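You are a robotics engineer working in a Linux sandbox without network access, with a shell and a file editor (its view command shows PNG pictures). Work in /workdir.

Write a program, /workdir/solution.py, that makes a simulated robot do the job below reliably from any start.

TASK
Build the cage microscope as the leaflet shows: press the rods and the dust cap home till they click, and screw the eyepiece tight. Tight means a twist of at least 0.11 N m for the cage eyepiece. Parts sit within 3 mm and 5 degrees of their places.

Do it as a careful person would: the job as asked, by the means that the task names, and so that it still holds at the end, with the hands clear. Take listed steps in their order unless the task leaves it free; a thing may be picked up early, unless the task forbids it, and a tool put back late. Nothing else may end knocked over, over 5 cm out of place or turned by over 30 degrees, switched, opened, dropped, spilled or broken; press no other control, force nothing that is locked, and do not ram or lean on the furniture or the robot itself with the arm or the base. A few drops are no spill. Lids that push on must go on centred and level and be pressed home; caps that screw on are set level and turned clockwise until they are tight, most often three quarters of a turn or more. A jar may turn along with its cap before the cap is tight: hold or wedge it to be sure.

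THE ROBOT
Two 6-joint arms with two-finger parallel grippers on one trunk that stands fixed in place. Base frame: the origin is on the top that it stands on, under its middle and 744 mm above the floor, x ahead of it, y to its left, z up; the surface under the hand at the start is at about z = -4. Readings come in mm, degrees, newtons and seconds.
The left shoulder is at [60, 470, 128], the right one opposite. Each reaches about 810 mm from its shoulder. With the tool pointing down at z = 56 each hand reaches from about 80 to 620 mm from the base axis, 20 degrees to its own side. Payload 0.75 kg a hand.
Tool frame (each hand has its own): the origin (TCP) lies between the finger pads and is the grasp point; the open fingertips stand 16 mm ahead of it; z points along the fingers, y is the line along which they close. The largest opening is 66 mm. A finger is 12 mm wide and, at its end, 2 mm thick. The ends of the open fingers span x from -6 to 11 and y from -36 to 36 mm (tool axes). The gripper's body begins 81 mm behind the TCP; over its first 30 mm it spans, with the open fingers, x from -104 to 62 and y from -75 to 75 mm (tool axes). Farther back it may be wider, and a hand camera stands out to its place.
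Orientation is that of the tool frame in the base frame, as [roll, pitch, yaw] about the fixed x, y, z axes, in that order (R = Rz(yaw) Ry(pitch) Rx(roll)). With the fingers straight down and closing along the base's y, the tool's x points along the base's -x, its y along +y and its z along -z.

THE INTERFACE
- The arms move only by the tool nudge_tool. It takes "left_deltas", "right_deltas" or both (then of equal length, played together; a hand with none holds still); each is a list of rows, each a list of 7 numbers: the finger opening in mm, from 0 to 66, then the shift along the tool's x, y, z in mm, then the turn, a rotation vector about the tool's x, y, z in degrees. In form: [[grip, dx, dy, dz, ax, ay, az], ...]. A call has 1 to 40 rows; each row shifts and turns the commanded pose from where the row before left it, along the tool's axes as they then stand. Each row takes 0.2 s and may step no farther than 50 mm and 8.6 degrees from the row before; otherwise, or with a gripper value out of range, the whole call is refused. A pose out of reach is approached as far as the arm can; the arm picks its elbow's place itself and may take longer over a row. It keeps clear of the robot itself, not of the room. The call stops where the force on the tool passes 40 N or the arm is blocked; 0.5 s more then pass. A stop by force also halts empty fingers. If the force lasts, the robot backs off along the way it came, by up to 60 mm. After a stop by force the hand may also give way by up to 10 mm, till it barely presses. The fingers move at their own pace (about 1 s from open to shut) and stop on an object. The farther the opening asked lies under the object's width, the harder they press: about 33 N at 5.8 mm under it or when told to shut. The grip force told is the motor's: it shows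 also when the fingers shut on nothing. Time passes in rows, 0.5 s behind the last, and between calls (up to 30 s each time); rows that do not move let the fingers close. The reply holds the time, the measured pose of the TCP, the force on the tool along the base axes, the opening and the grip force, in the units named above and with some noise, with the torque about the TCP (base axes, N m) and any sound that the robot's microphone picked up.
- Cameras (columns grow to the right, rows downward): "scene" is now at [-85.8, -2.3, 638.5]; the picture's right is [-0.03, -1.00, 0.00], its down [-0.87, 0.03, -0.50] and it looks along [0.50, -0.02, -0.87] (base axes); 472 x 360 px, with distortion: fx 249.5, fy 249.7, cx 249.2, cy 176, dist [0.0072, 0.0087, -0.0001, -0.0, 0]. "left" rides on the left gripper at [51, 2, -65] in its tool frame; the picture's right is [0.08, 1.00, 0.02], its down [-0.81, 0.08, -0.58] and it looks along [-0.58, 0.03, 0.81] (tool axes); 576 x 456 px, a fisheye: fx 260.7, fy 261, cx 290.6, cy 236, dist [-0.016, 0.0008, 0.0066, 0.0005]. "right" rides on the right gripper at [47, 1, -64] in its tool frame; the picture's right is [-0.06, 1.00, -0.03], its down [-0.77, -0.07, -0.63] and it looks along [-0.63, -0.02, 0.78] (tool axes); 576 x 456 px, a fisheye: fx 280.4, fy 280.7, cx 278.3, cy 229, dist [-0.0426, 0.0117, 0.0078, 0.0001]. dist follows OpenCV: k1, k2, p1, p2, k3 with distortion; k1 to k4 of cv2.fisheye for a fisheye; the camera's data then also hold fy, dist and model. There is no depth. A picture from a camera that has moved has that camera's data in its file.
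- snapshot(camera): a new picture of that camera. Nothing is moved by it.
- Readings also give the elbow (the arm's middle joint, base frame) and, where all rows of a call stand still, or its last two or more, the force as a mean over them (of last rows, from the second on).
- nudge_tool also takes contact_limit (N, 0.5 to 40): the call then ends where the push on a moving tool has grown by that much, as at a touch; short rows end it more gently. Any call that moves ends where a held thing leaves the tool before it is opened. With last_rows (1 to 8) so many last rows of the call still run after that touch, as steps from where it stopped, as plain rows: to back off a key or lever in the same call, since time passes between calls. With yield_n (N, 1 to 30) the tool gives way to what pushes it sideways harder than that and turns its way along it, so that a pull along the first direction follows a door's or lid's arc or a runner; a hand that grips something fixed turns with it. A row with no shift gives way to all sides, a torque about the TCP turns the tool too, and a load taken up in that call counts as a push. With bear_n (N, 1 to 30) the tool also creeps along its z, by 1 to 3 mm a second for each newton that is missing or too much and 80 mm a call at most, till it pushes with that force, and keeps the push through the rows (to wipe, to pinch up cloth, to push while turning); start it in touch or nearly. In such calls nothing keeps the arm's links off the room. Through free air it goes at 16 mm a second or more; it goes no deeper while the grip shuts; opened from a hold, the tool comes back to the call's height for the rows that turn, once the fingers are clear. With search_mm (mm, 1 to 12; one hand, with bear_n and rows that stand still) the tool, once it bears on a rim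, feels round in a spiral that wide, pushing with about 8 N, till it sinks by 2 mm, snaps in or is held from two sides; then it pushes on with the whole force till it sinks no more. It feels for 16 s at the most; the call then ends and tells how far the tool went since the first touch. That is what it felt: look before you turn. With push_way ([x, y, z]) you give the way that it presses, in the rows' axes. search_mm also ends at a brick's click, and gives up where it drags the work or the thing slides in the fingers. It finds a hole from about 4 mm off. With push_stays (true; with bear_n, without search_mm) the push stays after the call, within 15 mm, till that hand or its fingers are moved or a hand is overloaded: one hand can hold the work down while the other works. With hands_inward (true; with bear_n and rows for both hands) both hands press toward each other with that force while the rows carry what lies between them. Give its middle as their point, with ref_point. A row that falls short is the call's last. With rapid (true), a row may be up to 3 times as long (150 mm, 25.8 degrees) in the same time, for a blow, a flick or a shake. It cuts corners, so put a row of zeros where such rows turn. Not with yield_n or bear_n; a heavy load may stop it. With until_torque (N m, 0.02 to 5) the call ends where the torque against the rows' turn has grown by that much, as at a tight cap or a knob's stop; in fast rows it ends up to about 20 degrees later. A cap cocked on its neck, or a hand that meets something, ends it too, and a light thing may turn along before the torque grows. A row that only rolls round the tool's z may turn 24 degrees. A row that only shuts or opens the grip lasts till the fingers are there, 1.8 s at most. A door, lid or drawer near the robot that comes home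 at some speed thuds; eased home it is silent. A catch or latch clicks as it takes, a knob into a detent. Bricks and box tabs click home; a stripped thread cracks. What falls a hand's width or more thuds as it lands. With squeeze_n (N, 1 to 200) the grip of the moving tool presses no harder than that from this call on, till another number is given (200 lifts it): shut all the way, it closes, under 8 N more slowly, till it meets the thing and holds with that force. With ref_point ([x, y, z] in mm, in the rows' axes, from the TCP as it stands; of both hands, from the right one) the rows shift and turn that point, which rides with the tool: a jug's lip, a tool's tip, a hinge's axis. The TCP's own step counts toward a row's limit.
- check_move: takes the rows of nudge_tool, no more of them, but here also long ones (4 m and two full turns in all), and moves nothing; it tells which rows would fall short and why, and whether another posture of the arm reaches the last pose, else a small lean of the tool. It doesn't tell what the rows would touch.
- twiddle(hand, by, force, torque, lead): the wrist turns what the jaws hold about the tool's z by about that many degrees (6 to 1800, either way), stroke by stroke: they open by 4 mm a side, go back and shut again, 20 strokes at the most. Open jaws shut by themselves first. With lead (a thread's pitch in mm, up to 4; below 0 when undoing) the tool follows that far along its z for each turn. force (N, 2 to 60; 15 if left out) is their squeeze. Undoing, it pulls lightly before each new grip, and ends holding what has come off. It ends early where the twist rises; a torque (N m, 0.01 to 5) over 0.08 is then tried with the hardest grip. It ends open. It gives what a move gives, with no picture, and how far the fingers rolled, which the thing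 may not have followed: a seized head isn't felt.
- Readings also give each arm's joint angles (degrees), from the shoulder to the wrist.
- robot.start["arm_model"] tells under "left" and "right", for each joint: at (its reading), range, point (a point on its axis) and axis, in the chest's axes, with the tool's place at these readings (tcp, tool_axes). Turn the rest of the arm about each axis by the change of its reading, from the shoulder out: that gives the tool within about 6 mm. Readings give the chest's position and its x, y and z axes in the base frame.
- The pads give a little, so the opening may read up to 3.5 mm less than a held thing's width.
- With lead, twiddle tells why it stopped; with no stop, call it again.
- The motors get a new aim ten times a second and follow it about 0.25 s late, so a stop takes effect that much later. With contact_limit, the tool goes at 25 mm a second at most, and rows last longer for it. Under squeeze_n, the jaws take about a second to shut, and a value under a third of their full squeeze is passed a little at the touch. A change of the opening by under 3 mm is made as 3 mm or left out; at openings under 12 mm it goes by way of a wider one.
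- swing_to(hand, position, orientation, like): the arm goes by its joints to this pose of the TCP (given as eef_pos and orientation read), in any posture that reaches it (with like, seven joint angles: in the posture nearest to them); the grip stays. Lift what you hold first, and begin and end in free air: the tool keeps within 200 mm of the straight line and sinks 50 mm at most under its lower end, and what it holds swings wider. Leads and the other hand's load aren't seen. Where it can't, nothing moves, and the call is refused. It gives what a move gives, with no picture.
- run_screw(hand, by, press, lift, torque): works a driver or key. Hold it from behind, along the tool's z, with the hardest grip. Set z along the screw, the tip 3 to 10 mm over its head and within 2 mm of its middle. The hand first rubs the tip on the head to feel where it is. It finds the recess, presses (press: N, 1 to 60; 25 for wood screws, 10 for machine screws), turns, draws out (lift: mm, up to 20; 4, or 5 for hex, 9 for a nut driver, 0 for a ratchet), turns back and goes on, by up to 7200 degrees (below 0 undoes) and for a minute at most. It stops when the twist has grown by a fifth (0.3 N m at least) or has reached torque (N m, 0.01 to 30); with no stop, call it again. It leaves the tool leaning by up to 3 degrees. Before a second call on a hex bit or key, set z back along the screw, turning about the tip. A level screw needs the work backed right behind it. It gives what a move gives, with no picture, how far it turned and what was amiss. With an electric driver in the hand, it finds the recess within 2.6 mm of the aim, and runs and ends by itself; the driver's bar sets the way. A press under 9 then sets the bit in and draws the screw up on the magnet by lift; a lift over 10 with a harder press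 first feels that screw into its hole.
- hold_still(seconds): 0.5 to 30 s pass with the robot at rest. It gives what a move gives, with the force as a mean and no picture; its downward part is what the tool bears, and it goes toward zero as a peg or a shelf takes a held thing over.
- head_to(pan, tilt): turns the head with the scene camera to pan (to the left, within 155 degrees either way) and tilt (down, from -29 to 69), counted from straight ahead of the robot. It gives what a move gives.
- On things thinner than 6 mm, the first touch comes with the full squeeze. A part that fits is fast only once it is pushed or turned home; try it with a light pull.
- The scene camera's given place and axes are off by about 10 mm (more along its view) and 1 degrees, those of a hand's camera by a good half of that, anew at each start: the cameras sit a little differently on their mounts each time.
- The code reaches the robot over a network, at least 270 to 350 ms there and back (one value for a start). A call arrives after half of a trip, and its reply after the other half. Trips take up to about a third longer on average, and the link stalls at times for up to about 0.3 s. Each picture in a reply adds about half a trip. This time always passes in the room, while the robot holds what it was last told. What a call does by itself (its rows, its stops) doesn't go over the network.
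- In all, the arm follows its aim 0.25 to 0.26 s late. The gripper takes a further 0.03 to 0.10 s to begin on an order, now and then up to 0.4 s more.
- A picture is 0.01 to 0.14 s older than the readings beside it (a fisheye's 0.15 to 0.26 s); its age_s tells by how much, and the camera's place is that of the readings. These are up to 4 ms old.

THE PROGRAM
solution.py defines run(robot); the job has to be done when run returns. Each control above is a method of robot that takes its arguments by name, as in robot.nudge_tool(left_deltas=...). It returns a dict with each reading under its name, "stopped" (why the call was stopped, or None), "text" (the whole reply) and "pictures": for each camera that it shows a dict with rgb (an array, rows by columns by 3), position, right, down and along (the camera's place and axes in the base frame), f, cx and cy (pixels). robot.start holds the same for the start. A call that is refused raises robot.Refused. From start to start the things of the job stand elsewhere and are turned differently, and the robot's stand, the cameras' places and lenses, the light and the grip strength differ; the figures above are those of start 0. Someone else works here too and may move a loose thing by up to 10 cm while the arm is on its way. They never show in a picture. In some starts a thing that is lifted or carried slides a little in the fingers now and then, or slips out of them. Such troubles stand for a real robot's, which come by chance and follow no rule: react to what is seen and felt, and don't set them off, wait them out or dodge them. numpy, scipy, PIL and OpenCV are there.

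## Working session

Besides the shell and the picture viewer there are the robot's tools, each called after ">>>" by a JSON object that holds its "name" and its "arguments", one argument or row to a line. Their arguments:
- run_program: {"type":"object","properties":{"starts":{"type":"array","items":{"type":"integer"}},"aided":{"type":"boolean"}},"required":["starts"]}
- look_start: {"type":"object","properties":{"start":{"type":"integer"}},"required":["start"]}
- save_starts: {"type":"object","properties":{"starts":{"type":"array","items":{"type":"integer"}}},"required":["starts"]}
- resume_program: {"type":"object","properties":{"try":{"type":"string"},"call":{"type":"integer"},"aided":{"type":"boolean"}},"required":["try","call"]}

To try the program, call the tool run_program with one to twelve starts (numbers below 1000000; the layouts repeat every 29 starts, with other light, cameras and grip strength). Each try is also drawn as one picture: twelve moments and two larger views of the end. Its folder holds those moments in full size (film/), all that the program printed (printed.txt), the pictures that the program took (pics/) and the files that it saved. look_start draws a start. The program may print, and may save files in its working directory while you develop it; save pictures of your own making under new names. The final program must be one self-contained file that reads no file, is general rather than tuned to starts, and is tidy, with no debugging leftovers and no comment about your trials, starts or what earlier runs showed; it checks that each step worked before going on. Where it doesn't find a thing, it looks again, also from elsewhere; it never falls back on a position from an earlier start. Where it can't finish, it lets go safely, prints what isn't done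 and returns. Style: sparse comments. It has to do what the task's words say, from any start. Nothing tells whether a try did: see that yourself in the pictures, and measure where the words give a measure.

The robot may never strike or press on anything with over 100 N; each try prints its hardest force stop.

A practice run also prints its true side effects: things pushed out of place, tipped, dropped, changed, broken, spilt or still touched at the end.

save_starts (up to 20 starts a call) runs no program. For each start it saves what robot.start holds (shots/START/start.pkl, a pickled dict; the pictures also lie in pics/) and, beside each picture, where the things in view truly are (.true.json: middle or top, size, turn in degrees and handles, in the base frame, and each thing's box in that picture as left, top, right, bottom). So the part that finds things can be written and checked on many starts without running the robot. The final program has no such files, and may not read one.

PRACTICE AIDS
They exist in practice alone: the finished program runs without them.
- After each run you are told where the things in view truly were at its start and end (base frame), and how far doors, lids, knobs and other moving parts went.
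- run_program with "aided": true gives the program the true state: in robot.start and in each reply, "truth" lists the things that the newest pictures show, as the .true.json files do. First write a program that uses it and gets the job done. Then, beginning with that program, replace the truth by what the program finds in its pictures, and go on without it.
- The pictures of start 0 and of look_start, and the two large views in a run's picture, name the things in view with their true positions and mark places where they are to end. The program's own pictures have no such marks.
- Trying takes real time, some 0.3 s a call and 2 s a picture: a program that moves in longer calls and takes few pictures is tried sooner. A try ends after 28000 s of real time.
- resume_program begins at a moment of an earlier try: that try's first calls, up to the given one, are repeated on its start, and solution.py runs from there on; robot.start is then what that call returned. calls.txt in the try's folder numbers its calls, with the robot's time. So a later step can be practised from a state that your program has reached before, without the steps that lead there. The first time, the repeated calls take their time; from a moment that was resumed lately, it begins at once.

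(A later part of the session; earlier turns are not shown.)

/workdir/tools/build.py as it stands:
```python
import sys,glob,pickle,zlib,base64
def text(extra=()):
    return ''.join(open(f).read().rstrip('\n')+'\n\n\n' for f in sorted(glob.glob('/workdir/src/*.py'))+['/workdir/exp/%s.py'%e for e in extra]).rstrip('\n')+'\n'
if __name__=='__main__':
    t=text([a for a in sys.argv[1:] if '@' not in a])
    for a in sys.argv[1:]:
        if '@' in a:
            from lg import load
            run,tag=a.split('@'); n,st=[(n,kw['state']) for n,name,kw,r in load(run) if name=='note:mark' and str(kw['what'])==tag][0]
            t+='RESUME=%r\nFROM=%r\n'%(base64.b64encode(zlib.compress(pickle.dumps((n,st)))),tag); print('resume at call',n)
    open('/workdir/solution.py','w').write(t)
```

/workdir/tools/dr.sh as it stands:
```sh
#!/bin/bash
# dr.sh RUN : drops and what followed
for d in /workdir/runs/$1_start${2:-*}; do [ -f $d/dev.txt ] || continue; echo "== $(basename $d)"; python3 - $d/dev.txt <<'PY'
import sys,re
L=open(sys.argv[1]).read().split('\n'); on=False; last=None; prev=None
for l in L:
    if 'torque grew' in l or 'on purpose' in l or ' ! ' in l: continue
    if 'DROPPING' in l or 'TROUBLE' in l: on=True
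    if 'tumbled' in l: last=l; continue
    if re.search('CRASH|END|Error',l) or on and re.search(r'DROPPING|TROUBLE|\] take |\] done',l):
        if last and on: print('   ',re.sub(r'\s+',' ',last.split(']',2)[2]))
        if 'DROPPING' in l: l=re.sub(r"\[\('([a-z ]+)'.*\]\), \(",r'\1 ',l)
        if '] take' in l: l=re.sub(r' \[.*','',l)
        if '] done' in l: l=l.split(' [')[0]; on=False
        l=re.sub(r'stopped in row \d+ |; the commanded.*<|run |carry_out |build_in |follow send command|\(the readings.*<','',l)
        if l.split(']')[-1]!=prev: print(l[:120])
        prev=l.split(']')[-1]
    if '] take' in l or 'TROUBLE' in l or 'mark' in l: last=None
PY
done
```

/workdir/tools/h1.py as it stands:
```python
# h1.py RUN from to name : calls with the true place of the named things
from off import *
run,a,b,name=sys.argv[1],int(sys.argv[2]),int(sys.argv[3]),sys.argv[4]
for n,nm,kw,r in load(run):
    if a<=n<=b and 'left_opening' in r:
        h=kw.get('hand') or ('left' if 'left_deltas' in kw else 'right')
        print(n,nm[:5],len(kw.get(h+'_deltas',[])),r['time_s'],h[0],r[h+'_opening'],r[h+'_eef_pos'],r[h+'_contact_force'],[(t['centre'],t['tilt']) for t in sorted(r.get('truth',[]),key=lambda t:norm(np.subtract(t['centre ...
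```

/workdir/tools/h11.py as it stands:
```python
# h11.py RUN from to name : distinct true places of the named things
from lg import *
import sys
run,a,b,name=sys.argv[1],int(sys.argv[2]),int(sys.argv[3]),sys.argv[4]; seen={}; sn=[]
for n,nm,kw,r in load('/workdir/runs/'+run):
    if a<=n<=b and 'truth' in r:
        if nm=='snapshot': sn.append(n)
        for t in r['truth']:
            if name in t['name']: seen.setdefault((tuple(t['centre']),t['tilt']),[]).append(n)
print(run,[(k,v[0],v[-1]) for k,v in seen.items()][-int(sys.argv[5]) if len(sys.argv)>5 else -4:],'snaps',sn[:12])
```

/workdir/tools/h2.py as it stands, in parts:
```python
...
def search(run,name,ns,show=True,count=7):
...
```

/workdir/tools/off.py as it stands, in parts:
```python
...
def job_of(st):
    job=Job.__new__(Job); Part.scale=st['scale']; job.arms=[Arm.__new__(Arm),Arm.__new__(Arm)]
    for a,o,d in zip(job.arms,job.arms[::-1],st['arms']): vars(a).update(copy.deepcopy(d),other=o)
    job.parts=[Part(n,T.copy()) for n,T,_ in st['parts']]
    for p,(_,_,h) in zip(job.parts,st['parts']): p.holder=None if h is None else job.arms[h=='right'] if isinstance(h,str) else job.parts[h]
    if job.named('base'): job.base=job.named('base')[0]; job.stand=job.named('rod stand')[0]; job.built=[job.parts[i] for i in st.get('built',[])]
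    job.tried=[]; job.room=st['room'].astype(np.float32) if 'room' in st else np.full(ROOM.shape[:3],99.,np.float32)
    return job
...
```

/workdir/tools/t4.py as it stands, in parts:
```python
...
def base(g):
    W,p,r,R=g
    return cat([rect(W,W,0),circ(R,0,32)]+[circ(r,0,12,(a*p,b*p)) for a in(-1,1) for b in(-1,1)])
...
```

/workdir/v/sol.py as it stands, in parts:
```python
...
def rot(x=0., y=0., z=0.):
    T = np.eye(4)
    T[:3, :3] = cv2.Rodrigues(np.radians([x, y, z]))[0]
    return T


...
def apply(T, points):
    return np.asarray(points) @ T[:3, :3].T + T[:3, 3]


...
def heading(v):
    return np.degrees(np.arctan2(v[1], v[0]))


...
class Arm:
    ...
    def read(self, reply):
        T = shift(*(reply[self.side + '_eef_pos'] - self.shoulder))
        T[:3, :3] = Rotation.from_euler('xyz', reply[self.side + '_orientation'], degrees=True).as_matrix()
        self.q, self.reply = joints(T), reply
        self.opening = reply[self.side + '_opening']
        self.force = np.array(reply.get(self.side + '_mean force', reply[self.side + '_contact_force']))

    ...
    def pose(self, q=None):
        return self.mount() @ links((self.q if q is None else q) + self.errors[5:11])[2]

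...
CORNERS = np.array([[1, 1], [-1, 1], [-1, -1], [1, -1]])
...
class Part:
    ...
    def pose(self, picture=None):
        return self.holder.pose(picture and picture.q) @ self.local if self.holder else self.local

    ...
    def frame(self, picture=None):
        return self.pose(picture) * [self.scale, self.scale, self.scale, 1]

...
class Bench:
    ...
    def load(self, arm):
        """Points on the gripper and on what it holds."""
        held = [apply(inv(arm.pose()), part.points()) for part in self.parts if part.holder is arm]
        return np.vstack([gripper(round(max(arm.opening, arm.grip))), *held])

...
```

View /workdir/v/a.png

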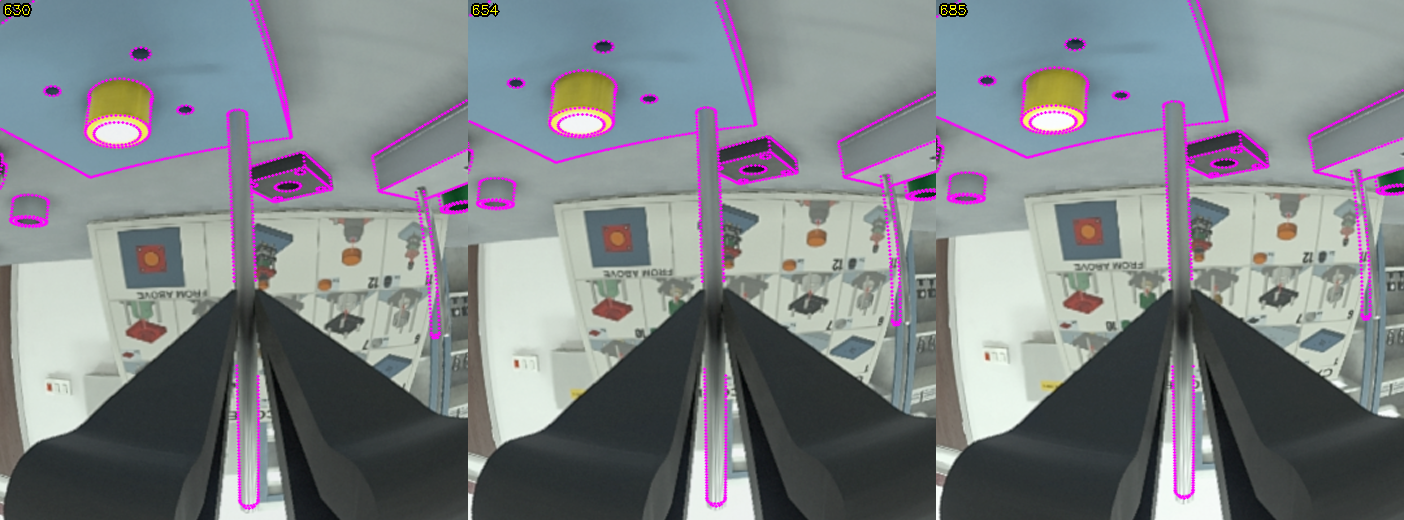

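```bash
cd /workdir/tools && cat > i6.py <<'E'
# believed foot relative to the hole (along the tool's heading, across, up) at hover and after sinking, for leaning rods
from off import *
import glob,re
for run in sorted(sum((glob.glob(f'/workdir/runs/{r}*') for r in sys.argv[1:]),[])):
    txt=open(run+'/dev.txt').read(); S={int(n) for n in re.findall(r'\[(\d+)\]   sink rod',txt)}; job=None; out=[]; last=None; prevL=None
    for n,name,kw,r in load(run):
        if name.startswith('note') and 'state' in kw and kw['state']['parts']: st=kw['state']; job=None
        elif 'left_eef_pos' in r and (n in S or n+1 in S):
            job=job_of(st); rod=[p for p in job.parts if p.holder in job.arms][0]; a=rod.holder; a.read(r)
            T=a.pose()
            if T[2,2]<-.85: continue
            if n+1 in S:
                m=re.search(r'\[%d\]   sink rod \[([^\]]*)\]'%(n+1),txt); P=apply(job.base.frame(),np.array(m[1].split(),float)); T0=T; continue
            foot=apply(inv(T),P); R=rot(z=heading(T[:3,2]))[:3,:3]
            holes=apply(job.base.frame(),np.c_[20*CORNERS,[24]*4]); h=holes[norm(holes-P,axis=1).argmin()]
            a0=(apply(T0,foot)-h)@R; a1=(P-h)@R
            if last is None or n-last>60: out.append(f'\n {run[-7:]} {n}:')
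            last=n; out.append(f'({a0[0]:.1f},{a0[1]:.1f}>{a1[0]:.1f},{a1[1]:.1f},{a1[2]:.1f})')
    print(*out,end='')
E
python3 i6.py 029 031 032
```

```text
 start20 634: (0.3,0.3>0.7,-0.4,0.4) (0.8,0.4>2.4,-1.1,0.6) (-0.3,0.4>-0.6,0.3,-4.5)
 start46 417: (-0.4,-0.1>-0.0,-0.5,-4.8)
 start54 345: (0.2,-0.1>0.2,0.5,-3.7)
 start57 292: (-0.1,-0.5>1.6,-1.5,1.6) (0.1,0.6>1.2,-1.0,1.2) (-0.6,-0.5>-0.6,-0.9,-1.5)
 start42 651: (0.3,-0.7>2.2,1.0,1.0) (-0.1,0.7>1.8,0.8,0.7) (0.1,-0.4>1.8,0.8,0.2) (1.1,1.2>2.8,1.8,0.6) (-1.3,-0.2>0.4,0.4,0.2) (1.0,0.0>2.6,0.9,-0.7) (-0.6,1.6>0.3,1.9,-0.4) (-0.4,-1.4>0.0,-0.8,-0.8) (1.4,0.1>2.0,0.2,-0.5) (-1.5,-0.1>-1.4,-0.0,-3.8) 
 start42 1024: (-0.0,-0.3>0.5,0.2,-3.7) 
 start42 1296: (-0.3,-0.1>0.3,-0.1,-0.1) (0.6,0.3>2.4,-0.1,0.6) (-0.5,0.8>0.7,-0.8,1.4) (-0.1,-0.1>1.4,-1.3,1.3) (0.7,-1.3>2.0,-2.5,1.1) (-1.4,-0.6>0.1,-2.2,1.8) (0.9,-0.6>2.5,-0.3,-0.6) (-0.8,1.3>0.6,1.5,-1.1) (-0.9,-1.6>0.9,-2.8,2.7) (1.5,0.7>1.2,0.7,-4.8)
 start43 320: (-0.1,-0.6>-0.2,-1.1,-2.6) 
 start43 458: (-0.2,-0.4>-0.4,-0.3,-4.4) 
 start43 636: (-0.3,-0.3>0.8,1.0,0.7) (-0.1,-0.6>0.6,0.8,0.1) (0.3,0.1>0.7,0.3,-4.0)
 start45 332: (0.4,0.1>1.4,-2.9,1.9) (0.9,0.2>1.9,-1.1,1.2) (-0.5,0.7>-0.8,0.3,-3.6) (0.5,-1.3>0.5,-0.8,-4.8) (0.3,1.1>0.1,0.9,-4.7) 
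 start45 510: (-0.1,-0.0>0.1,-0.7,-3.3) 
 start45 628: (0.4,-0.2>0.9,0.2,-2.7) 
 start45 890: (-0.3,0.3>-0.5,0.6,-0.2) (-0.0,-0.7>-1.1,-0.7,3.8) (0.0,0.8>-0.2,1.1,1.5) (-0.4,0.7>-0.5,1.1,-3.0) 
 start45 1192: (-0.3,-0.0>1.9,0.6,3.3) (-0.9,-0.3>1.6,0.3,2.2) (2.6,1.9>6.1,1.1,8.7) (-0.6,1.1>0.7,1.3,0.1) (0.2,-1.2>3.0,0.1,4.7) (3.7,3.0>4.6,3.2,4.3) (-1.3,-0.2>0.7,0.1,5.3) (0.8,-0.9>2.6,-1.1,5.0) (-0.8,-1.2>2.1,0.1,3.9) (-0.9,-0.8>1.4,0.3,4.0) (-0.1,-0.2>1.7,0.2,3.5) (0.1,-0.0>2.2,-0.6,3.8) (2.3,0.9>4.8,0.7,8.7) (-0.6,0.6>0.8,1.2,1.5) (0.3,-1.3>1.9,-1.2,2.9) (0.9,0.3>1.5,0.3,0.8) (-1.4,-0.3>1.4,0.7,2.4) (1.1,-0.9>1.4,-0.9,2.0) (0.1,2.0>-0.9,2.1,-6.7) 
 start45 1782: (0.2,-0.3>0.9,1.8,1.4) (-0.4,0.2>2.7,2.2,1.6) (0.5,-0.2>3.2,1.3,2.4) (-0.7,1.0>-0.3,0.8,-2.8)
 start47 262: (0.3,0.2>0.1,1.0,-2.0) 
 start47 425: (0.5,0.3>2.3,-0.9,1.4) (0.7,-0.4>2.5,-1.0,2.5) (-0.6,0.7>-0.5,-0.5,-3.1) 
 start47 654: (0.8,0.1>1.3,0.8,1.1) (0.4,-1.1>1.3,-0.5,0.6) (0.0,0.4>-2.7,-1.5,-10.2) 
 start47 811: (0.2,0.0>0.7,1.3,0.3) (0.3,-0.6>0.6,0.8,1.1) (0.2,2.4>-4.8,3.3,4.3) (-0.4,0.7>-8.2,2.2,3.7) (1.1,-0.3>1.0,0.3,-1.1) 
 start47 1159: (0.2,-0.2>1.3,1.0,1.0) (0.2,-0.8>0.1,-0.2,1.2) (-0.0,0.7>-0.6,1.3,5.2) (-0.2,-1.3>-4.4,-0.4,4.7) (-0.7,2.0>-8.5,0.7,3.9) (-0.7,0.3>-7.0,0.2,-0.5) (-2.4,-1.5>-2.1,-1.4,-1.2) 
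 start47 1434: (0.4,-0.3>0.9,0.8,1.6) (0.7,-0.2>1.4,0.9,1.6) (0.7,0.2>0.6,1.0,2.8) (-0.5,-0.2>-0.1,0.8,2.7) (0.8,-0.7>0.7,0.3,2.7) (0.1,1.0>-8.1,3.2,3.3) (-0.4,-1.7>-2.5,-1.3,-4.7)
 start49 219: (-0.3,0.0>-0.2,0.1,-3.7) 
 start49 419: (-0.4,-0.2>0.6,-1.8,0.7) (0.4,0.1>1.1,-0.8,0.3)
 start50 269: (-0.3,-0.3>0.3,-1.8,1.8) (0.2,0.6>2.2,-0.6,2.9) (0.1,-1.3>0.9,-2.6,2.8) (1.1,1.1>2.8,-0.6,3.3) (-0.8,-0.3>0.6,-2.8,4.1) (0.3,-1.0>1.5,-1.9,1.5) (0.2,1.7>1.0,0.4,0.6) (-1.3,-0.9>-0.3,-2.8,0.6) (1.1,-0.1>2.2,-1.5,1.2) (-1.2,1.8>-1.8,-0.3,-3.8) 
 start50 553: (-0.1,0.4>-0.1,-0.2,2.8) (0.1,0.6>0.0,0.1,2.5) (-0.2,-0.6>-3.5,-2.9,4.5) (0.5,0.9>-1.9,-2.4,5.3) (-1.1,-0.5>-4.2,2.5,-11.2) 
 start50 786: (0.2,0.0>3.0,-1.1,1.7) (0.5,-0.5>2.2,-1.3,2.2) (-0.9,-0.2>-0.9,-0.3,-4.6) 
 start50 981: (0.2,-0.4>1.8,-0.7,0.3) (0.4,-0.2>2.7,-1.2,0.4) (-0.3,0.4>-0.2,-2.4,5.3) (0.6,-1.2>0.4,-3.6,4.3) (0.3,0.5>0.3,-1.0,4.4) 
 start50 1495: (-0.1,-0.3>-0.0,0.2,-5.4)
 start56 261: (-0.5,0.6>0.2,-0.5,-3.9) 
 start56 402: (-0.2,0.6>0.3,0.3,-1.0) (0.4,0.3>1.5,-0.9,-0.2) (0.7,-2.6>1.1,-2.9,-1.0) (-0.1,-0.4>0.7,-0.7,-1.2) (-0.1,0.3>0.3,0.1,-4.0) 
 start56 694: (0.0,0.5>1.5,-0.7,-1.0) (0.7,0.4>1.1,0.6,-2.6)
 start59 307: (0.1,0.0>-0.4,0.1,-3.9)
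```

```bash
cd /workdir; for s in 41 49 52 59; do bash tools/dr.sh 032 $s | sed 's/ cpu.*//; s/TROUBLE//' | cut -c1-100 | tail -22; done
```

```text
== 032_start41
[283] DROPPING rod [325.0, 126.0, 203.0], 22.0, 3))]
     -0.35 [602. 194. 92.] 29
[358] take rod left cost 8.46 lean 53
[369]  the fingers are not at the rod < fetch take
     0.73 [581. -4. 7.] 86
[434] take rod left cost 14.75 lean 45
[446]  the rod is not where it was < fetch take confirm
     0.71 [ 342. -217. 14.] 90
[627]  the rod cannot be reached < fetch feasible
[700] END 1 real 1956
== 032_start49
[132] DROPPING rod [272.0, -26.0, 117.0], 70.0, 0))]
     0.67 [300. -95. 27.] 89
[195] take rod right cost 7.97 lean 36
[230] done rod
[245] DROPPING rod [267.0, 19.0, 213.0], 165.0, 0))]
     0.76 [213. 56. 30.] 93
[313] take rod left cost 8.14 lean 90
     0.58 [162. -20. 16.] 76
[395] take rod right cost 2.56 lean 61
[454]  (right hand): the force on the tool passed its limit at 40 N  sink glide send command
     0.81 [206. 34. 15.] 0
[496] take rod right cost 0.37 lean 61
[504]  the base is not where it was < insert look
     0.47 [ 486. -287. 16.] 90
[729] take rod right cost 0.37 lean 61
[735]  the base is not where it was < insert look
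[756] take rod right cost 0.37 lean 61
[764]  the base is not where it was < insert look
[784] take rod right cost 0.37 lean 61
[791]  the base is not where it was < insert look
[804] END 2 real 2556
== 032_start52
[140] DROPPING rod [257.0, 53.0, 111.0], -100.0, 2))]
     0.8 [504. -45. 12.] 83
[214] take rod right cost 13.74 lean 45
[228]  the rod is not where it was < fetch take confirm
     0.79 [546. 4. 3.] 90
[292] take rod left cost 16.18 lean 45
[306]  the rod is not where it was < fetch take confirm
     0.61 [ 316. -195. 15.] 90
[491] take rod left cost 16.12 lean 45
[501]  the fingers are not at the rod < fetch take
[537] take rod left cost 17.55 lean 106
[557]  the fingers are not at the rod < fetch take
[588] take rod left cost 16.77 lean 53
[605]  the fingers are not at the rod < fetch take
[609] END 1 real 1978
== 032_start59
[140] DROPPING rod [236.0, 120.0, 133.0], -87.0, 2))]
     0.64 [215. 157. 24.] 68
[201] take rod right cost 5.26 lean 36
[214]  the fingers are not at the rod < fetch take
     0.63 [216. 160. 24.] 68
[278] take rod left cost 4.82 lean 61
[317] done rod
[326]  the fingers are not at the rod < fetch take
[364] take rod left cost 0.52 lean 12
[378] DROPPING rod [190.0, 119.0, 118.0], -90.0, 4))]
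     0.72 [515. -3. 3.] 90
[534] take rod left cost 16.26 lean 45
[552]  the rod is not where it was < fetch take confirm
     0.62 [ 92. -199. 15.] 90
[702] take rod right cost 16.85 lean 45
[718]  the rod is not where it was < fetch take confirm
     0.64 [104. 359. 3.] 90
[1075]  the rod is not to be found < recover locate seek
[1077] END 2 real 2754
```

```bash
cd /workdir/tools && python3 h11.py 032_start41 0 300 'cage base' 5; awk -F'[][]' '$2>=70 && $2<=285' ../runs/032_start41/dev.txt | grep "mark\|TROUBLE\|take\|tumbled\|done\|hover" | cut -c1-120 | sed 's/  */ /g' | head -30; awk -F'[][]' '$2>=358 && $2<=370' ../runs/032_start41/dev.txt | grep -v tumbled | cut -c1-120| sed 's/  */ /g';  awk -F'[][]' '$2>=491 && $2<=605' ../runs/032_start52/dev.txt | grep "fit rod  \|hover\|take"  | cut -c1-120| sed 's/  */ /g'
```

```text
032_start41 [(((413.0, 18.0, 5.0), 0), 0, 82), (((474.0, 34.0, 5.0), 0), 83, 83), (((488.0, 38.0, 5.0), 0), 84, 300)] snaps [5, 9, 13, 17, 20, 24, 27, 31, 35, 41, 44, 48]
[78] tumbled eyepiece [72, 75, 78] 0.68 [ 342. -217. 14.] 90 cpu 99
[78] ==== mark stock real 633 cpu 103
[95] hover [-0.13 -0.42 -0.1 ] [ 0.12 -0.01 0.01] 10
[130] tumbled base [116, 113, 130, 122] 0.9 [487. 38. 11.] 0 cpu 119
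[148] tumbled base [134, 141, 148] 0.84 [487. 38. 11.] 0 cpu 125
[178] hover [-0.02 1.05 1.15] [-0.23 0.11 -0.2 ] 25
[193] ==== mark 0 real 891 cpu 129
[193] take lamp right cost 4.28 lean 30 [ 46. 38. 78. -30. 46. 64.] [50. 50. 53. -1. 47. 3.] to [487. 38. 9.]
[202] hover [-0.84 -0.7 -0.07] [-0.28 0.5 0.14] 5
[225] hover [-0.24 -0.52 1.74] [-0.05 -0.2 -0.44] 15
[233] hover [-0.37 -0.26 0.96] [-0.38 0.18 -0.18] 5
[256] hover [-0.62 -0.14 -2. ] [-0.42 0.51 0.02] 20
[266] done lamp [ 0.13 -0.41 10.94] False ([488.0, 38.0, 17.0], 14.0, 0) ([488.0, 38.0, 5.0], 79.0, 0)
[266] ==== mark 1 real 1007 cpu 136
[266] take rod left cost 0.83 lean 24 [-62. 12. 97. 22. 68. -96.] [-45. 30. 69. -0. 57. -10.] to [472. 60. 9.
[278] hover [-0. -1.03 0.61] [-0.04 0.12 -0.22] 5
[285] TROUBLE let go on purpose < carry_out build_in insert go travel
[358] take rod left cost 8.46 lean 53 [-15. 39. 75. -51. 53. 43.] [ -61. 43. 69. 55. 69. -108.] to [472. 60
[363] fit rod 0.75 [-1.04 1.36 0.71] [ 0. -0. -2.62]
[363] fit rod 0.8 [ 9.56 -7.96 -0.42] [ 0. -0. -2.7]
[368] hover [-0.82 -0. -0.09] [ 0.17 0.85 -0.34] 5
[369] fit rod 0.79 [ 7.79 -10.52 -0.19] [ 0. -0. 0.27]
[369] fit rod 0.82 [ 10.14 -13.23 -0.15] [ 0. -0. 0.41]
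[369] TROUBLE the fingers are not at the rod < carry_out build_in fetch take
[491] take rod left cost 16.12 lean 45 [-29. 59. 49. -46. 50. -88.] [ -86. 40. 71. 49. 78. -108.] to [247. -3
[495] fit rod 0.66 [ 0.61 0.57 -0.12] [ 0. -0. 0.19]
[495] fit rod 0.69 [ 0.93 8.93 -0.23] [-0. -0. 0.19]
[500] hover [-0.19 -0.02 1.23] [-0.47 -0.27 -0.04] 5
[501] fit rod 0.3 [ 5.72 -0.57 0.17] [-0. 0. 1.06]
[501] fit rod 0.73 [12.95 -8.03 0.13] [ 0. 0. -1.88]
[501] TROUBLE the fingers are not at the rod < carry_out build_in fetch take
[537] fit rod 0.67 [ 0.77 -3.5 0.1 ] [-0. -0. -0.32]
[537] take rod left cost 17.55 lean 106 [-40. 62. 36. 6. 50. 55.] [-86. 35. 84. 11. 49. -34.] to [89. -6. 3.]
[541] fit rod 0.84 [ 1.22 -0.23 0.32] [ 0. 0. -0.24]
[541] fit rod 0.84 [ 1.11 -2.13 0.24] [ 0. 0. -0.25]
[556] hover [-0.25 -0.12 0.29] [-0.13 -0.11 -0.14] 15
[557] fit rod 0.48 [ 2.92 -1.15 0.17] [ 0. 0. -1.28]
[557] fit rod 0.88 [9.03 2.63 2.38] [ 0. 0. -1.25]
[557] TROUBLE the fingers are not at the rod < carry_out build_in fetch take
[588] fit rod 0.71 [ 0.41 -0.17 -0.79] [ 0. -0. 0.58]
[588] take rod left cost 16.77 lean 53 [-31. 59. 48. -35. 38. -85.] [ -88. 42. 72. 56. 80. -114.] to [247. -3
[594] fit rod 0.7 [0.48 0.85 0.23] [ 0. 0. -0.52]
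[594] fit rod 0.69 [0.41 0.6 0.31] [ 0. 0. -0.53]
[604] hover [ 2.25 -0.83 4.67] [-0.59 -0.88 0.15] 10
[605] fit rod 0.5 [1.92 1.6 0.39] [ 0. 0. -1.61]
[605] fit rod 0.87 [9.39 4.27 0.21] [ 0. 0. -1.54]
[605] TROUBLE the fingers are not at the rod < carry_out build_in fetch take
```

```bash
cd /workdir/tools && python3 h1.py ../runs/032_start41 176 183 'cage base' | cut -c1-170; cat h2.py
```

```text
176 nudge 4 457.4 l 0.0 [485.7, 39.2, 31.8] [0.3, 0.7, 1.7] [([488.0, 38.0, 5.0], 0)]
177 nudge 7 459.7 l 0.0 [486.8, 40.9, 27.2] [2.2, -1.5, 1.6] [([488.0, 38.0, 5.0], 0)]
178 nudge 5 461.6 l 0.0 [486.2, 41.3, 25.7] [1.5, -0.3, 2.3] [([488.0, 38.0, 5.0], 0)]
179 nudge 19 466.2 l 0.0 [441.5, 37.5, 33.5] [6.6, -6.0, 3.4] [([488.0, 38.0, 5.0], 0)]
180 nudge 5 468.1 l 0.0 [442.8, 34.6, 33.7] [-6.3, 8.9, 5.7] [([488.0, 38.0, 5.0], 0)]
181 nudge 12 471.4 l 0.0 [438.6, 33.0, 64.7] [-0.1, 0.3, -3.5] [([488.0, 38.0, 5.0], 0)]
182 nudge 3 473.6 l 65.5 [437.9, 33.9, 102.7] [0.2, 0.4, -3.0] [([488.0, 38.0, 5.0], 0)]
183 nudge 6 475.6 l 65.5 [441.3, 57.2, 201.8] [-0.9, 0.3, -3.4] [([488.0, 38.0, 5.0], 0)]
# h2.py RUN name n,n,n : offline search with these snapshots
from off import *
def search(run,name,ns,show=True,count=7):
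    M=[moment(run,n,False) for n in ns]; job=M[-1][0]; pics=[m[1] for m in M]
    cand=[p for p in job.named(name) if p not in job.built]; part=min(cand,key=lambda p:(p.holder is not None,abs(p.middle()[2]-10)))
    known=[p for p in job.parts if p is not part]
    th={tuple(t['centre']):t['tilt'] for p in pics for t in p.truth or [] if NAMES.get(t['name'])==name and min(norm(k.middle()-t['centre']) for k in known)>13}
    print('true',th,'last',part.middle())
    x,y,_=part.middle(); t=time.time(); pics=[p.without(known) for p in pics]
    places=BENCH[::2,::2] if len(ns)>10 else grid(*[np.arange(v-240,v+240,3) for v in(x,y)])
    out=[]; room=[kw['state']['room'] for m,nm,kw,r in load(run) if nm=='note:mark'][0]
    for place in strays(pics,SHAPES[name],known,room,places,count):
        b=best_views(pics,place,4); s,p=tumbled(b,name,place,known); out.append((s,p,b)); print(place.round(),round(s,2),p.middle().round(1),round(p.tilt(),1),round(time.time()-t,1))
    s,p,b=max(out,key=lambda o:o[0])
    if show: sheet([around(q,p,320,known,1.6) for q in b],4,'/workdir/v/a.png',[q.n for q in b])
if __name__=='__main__': search(sys.argv[1],sys.argv[2],[int(v) for v in sys.argv[3].split(',')],count=int(sys.argv[4]) if len(sys.argv)>4 else 7)
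```

```bash
cd /workdir && wc -l src/*.py && ls runs | tail -20
```

```text
   65 src/a_base.py
  186 src/b_arm.py
  189 src/c_parts.py
  285 src/d_vision.py
  106 src/e_survey.py
  112 src/e_zsearch.py
  206 src/f_plan.py
  455 src/g_job.py
 1604 total
031_start46
031_start48
031_start51
031_start53
031_start54
031_start55
031_start57
031_start60
031_start62
031_start65
032_start41
032_start42
032_start43
032_start45
032_start47
032_start49
032_start50
032_start52
032_start56
032_start59
```

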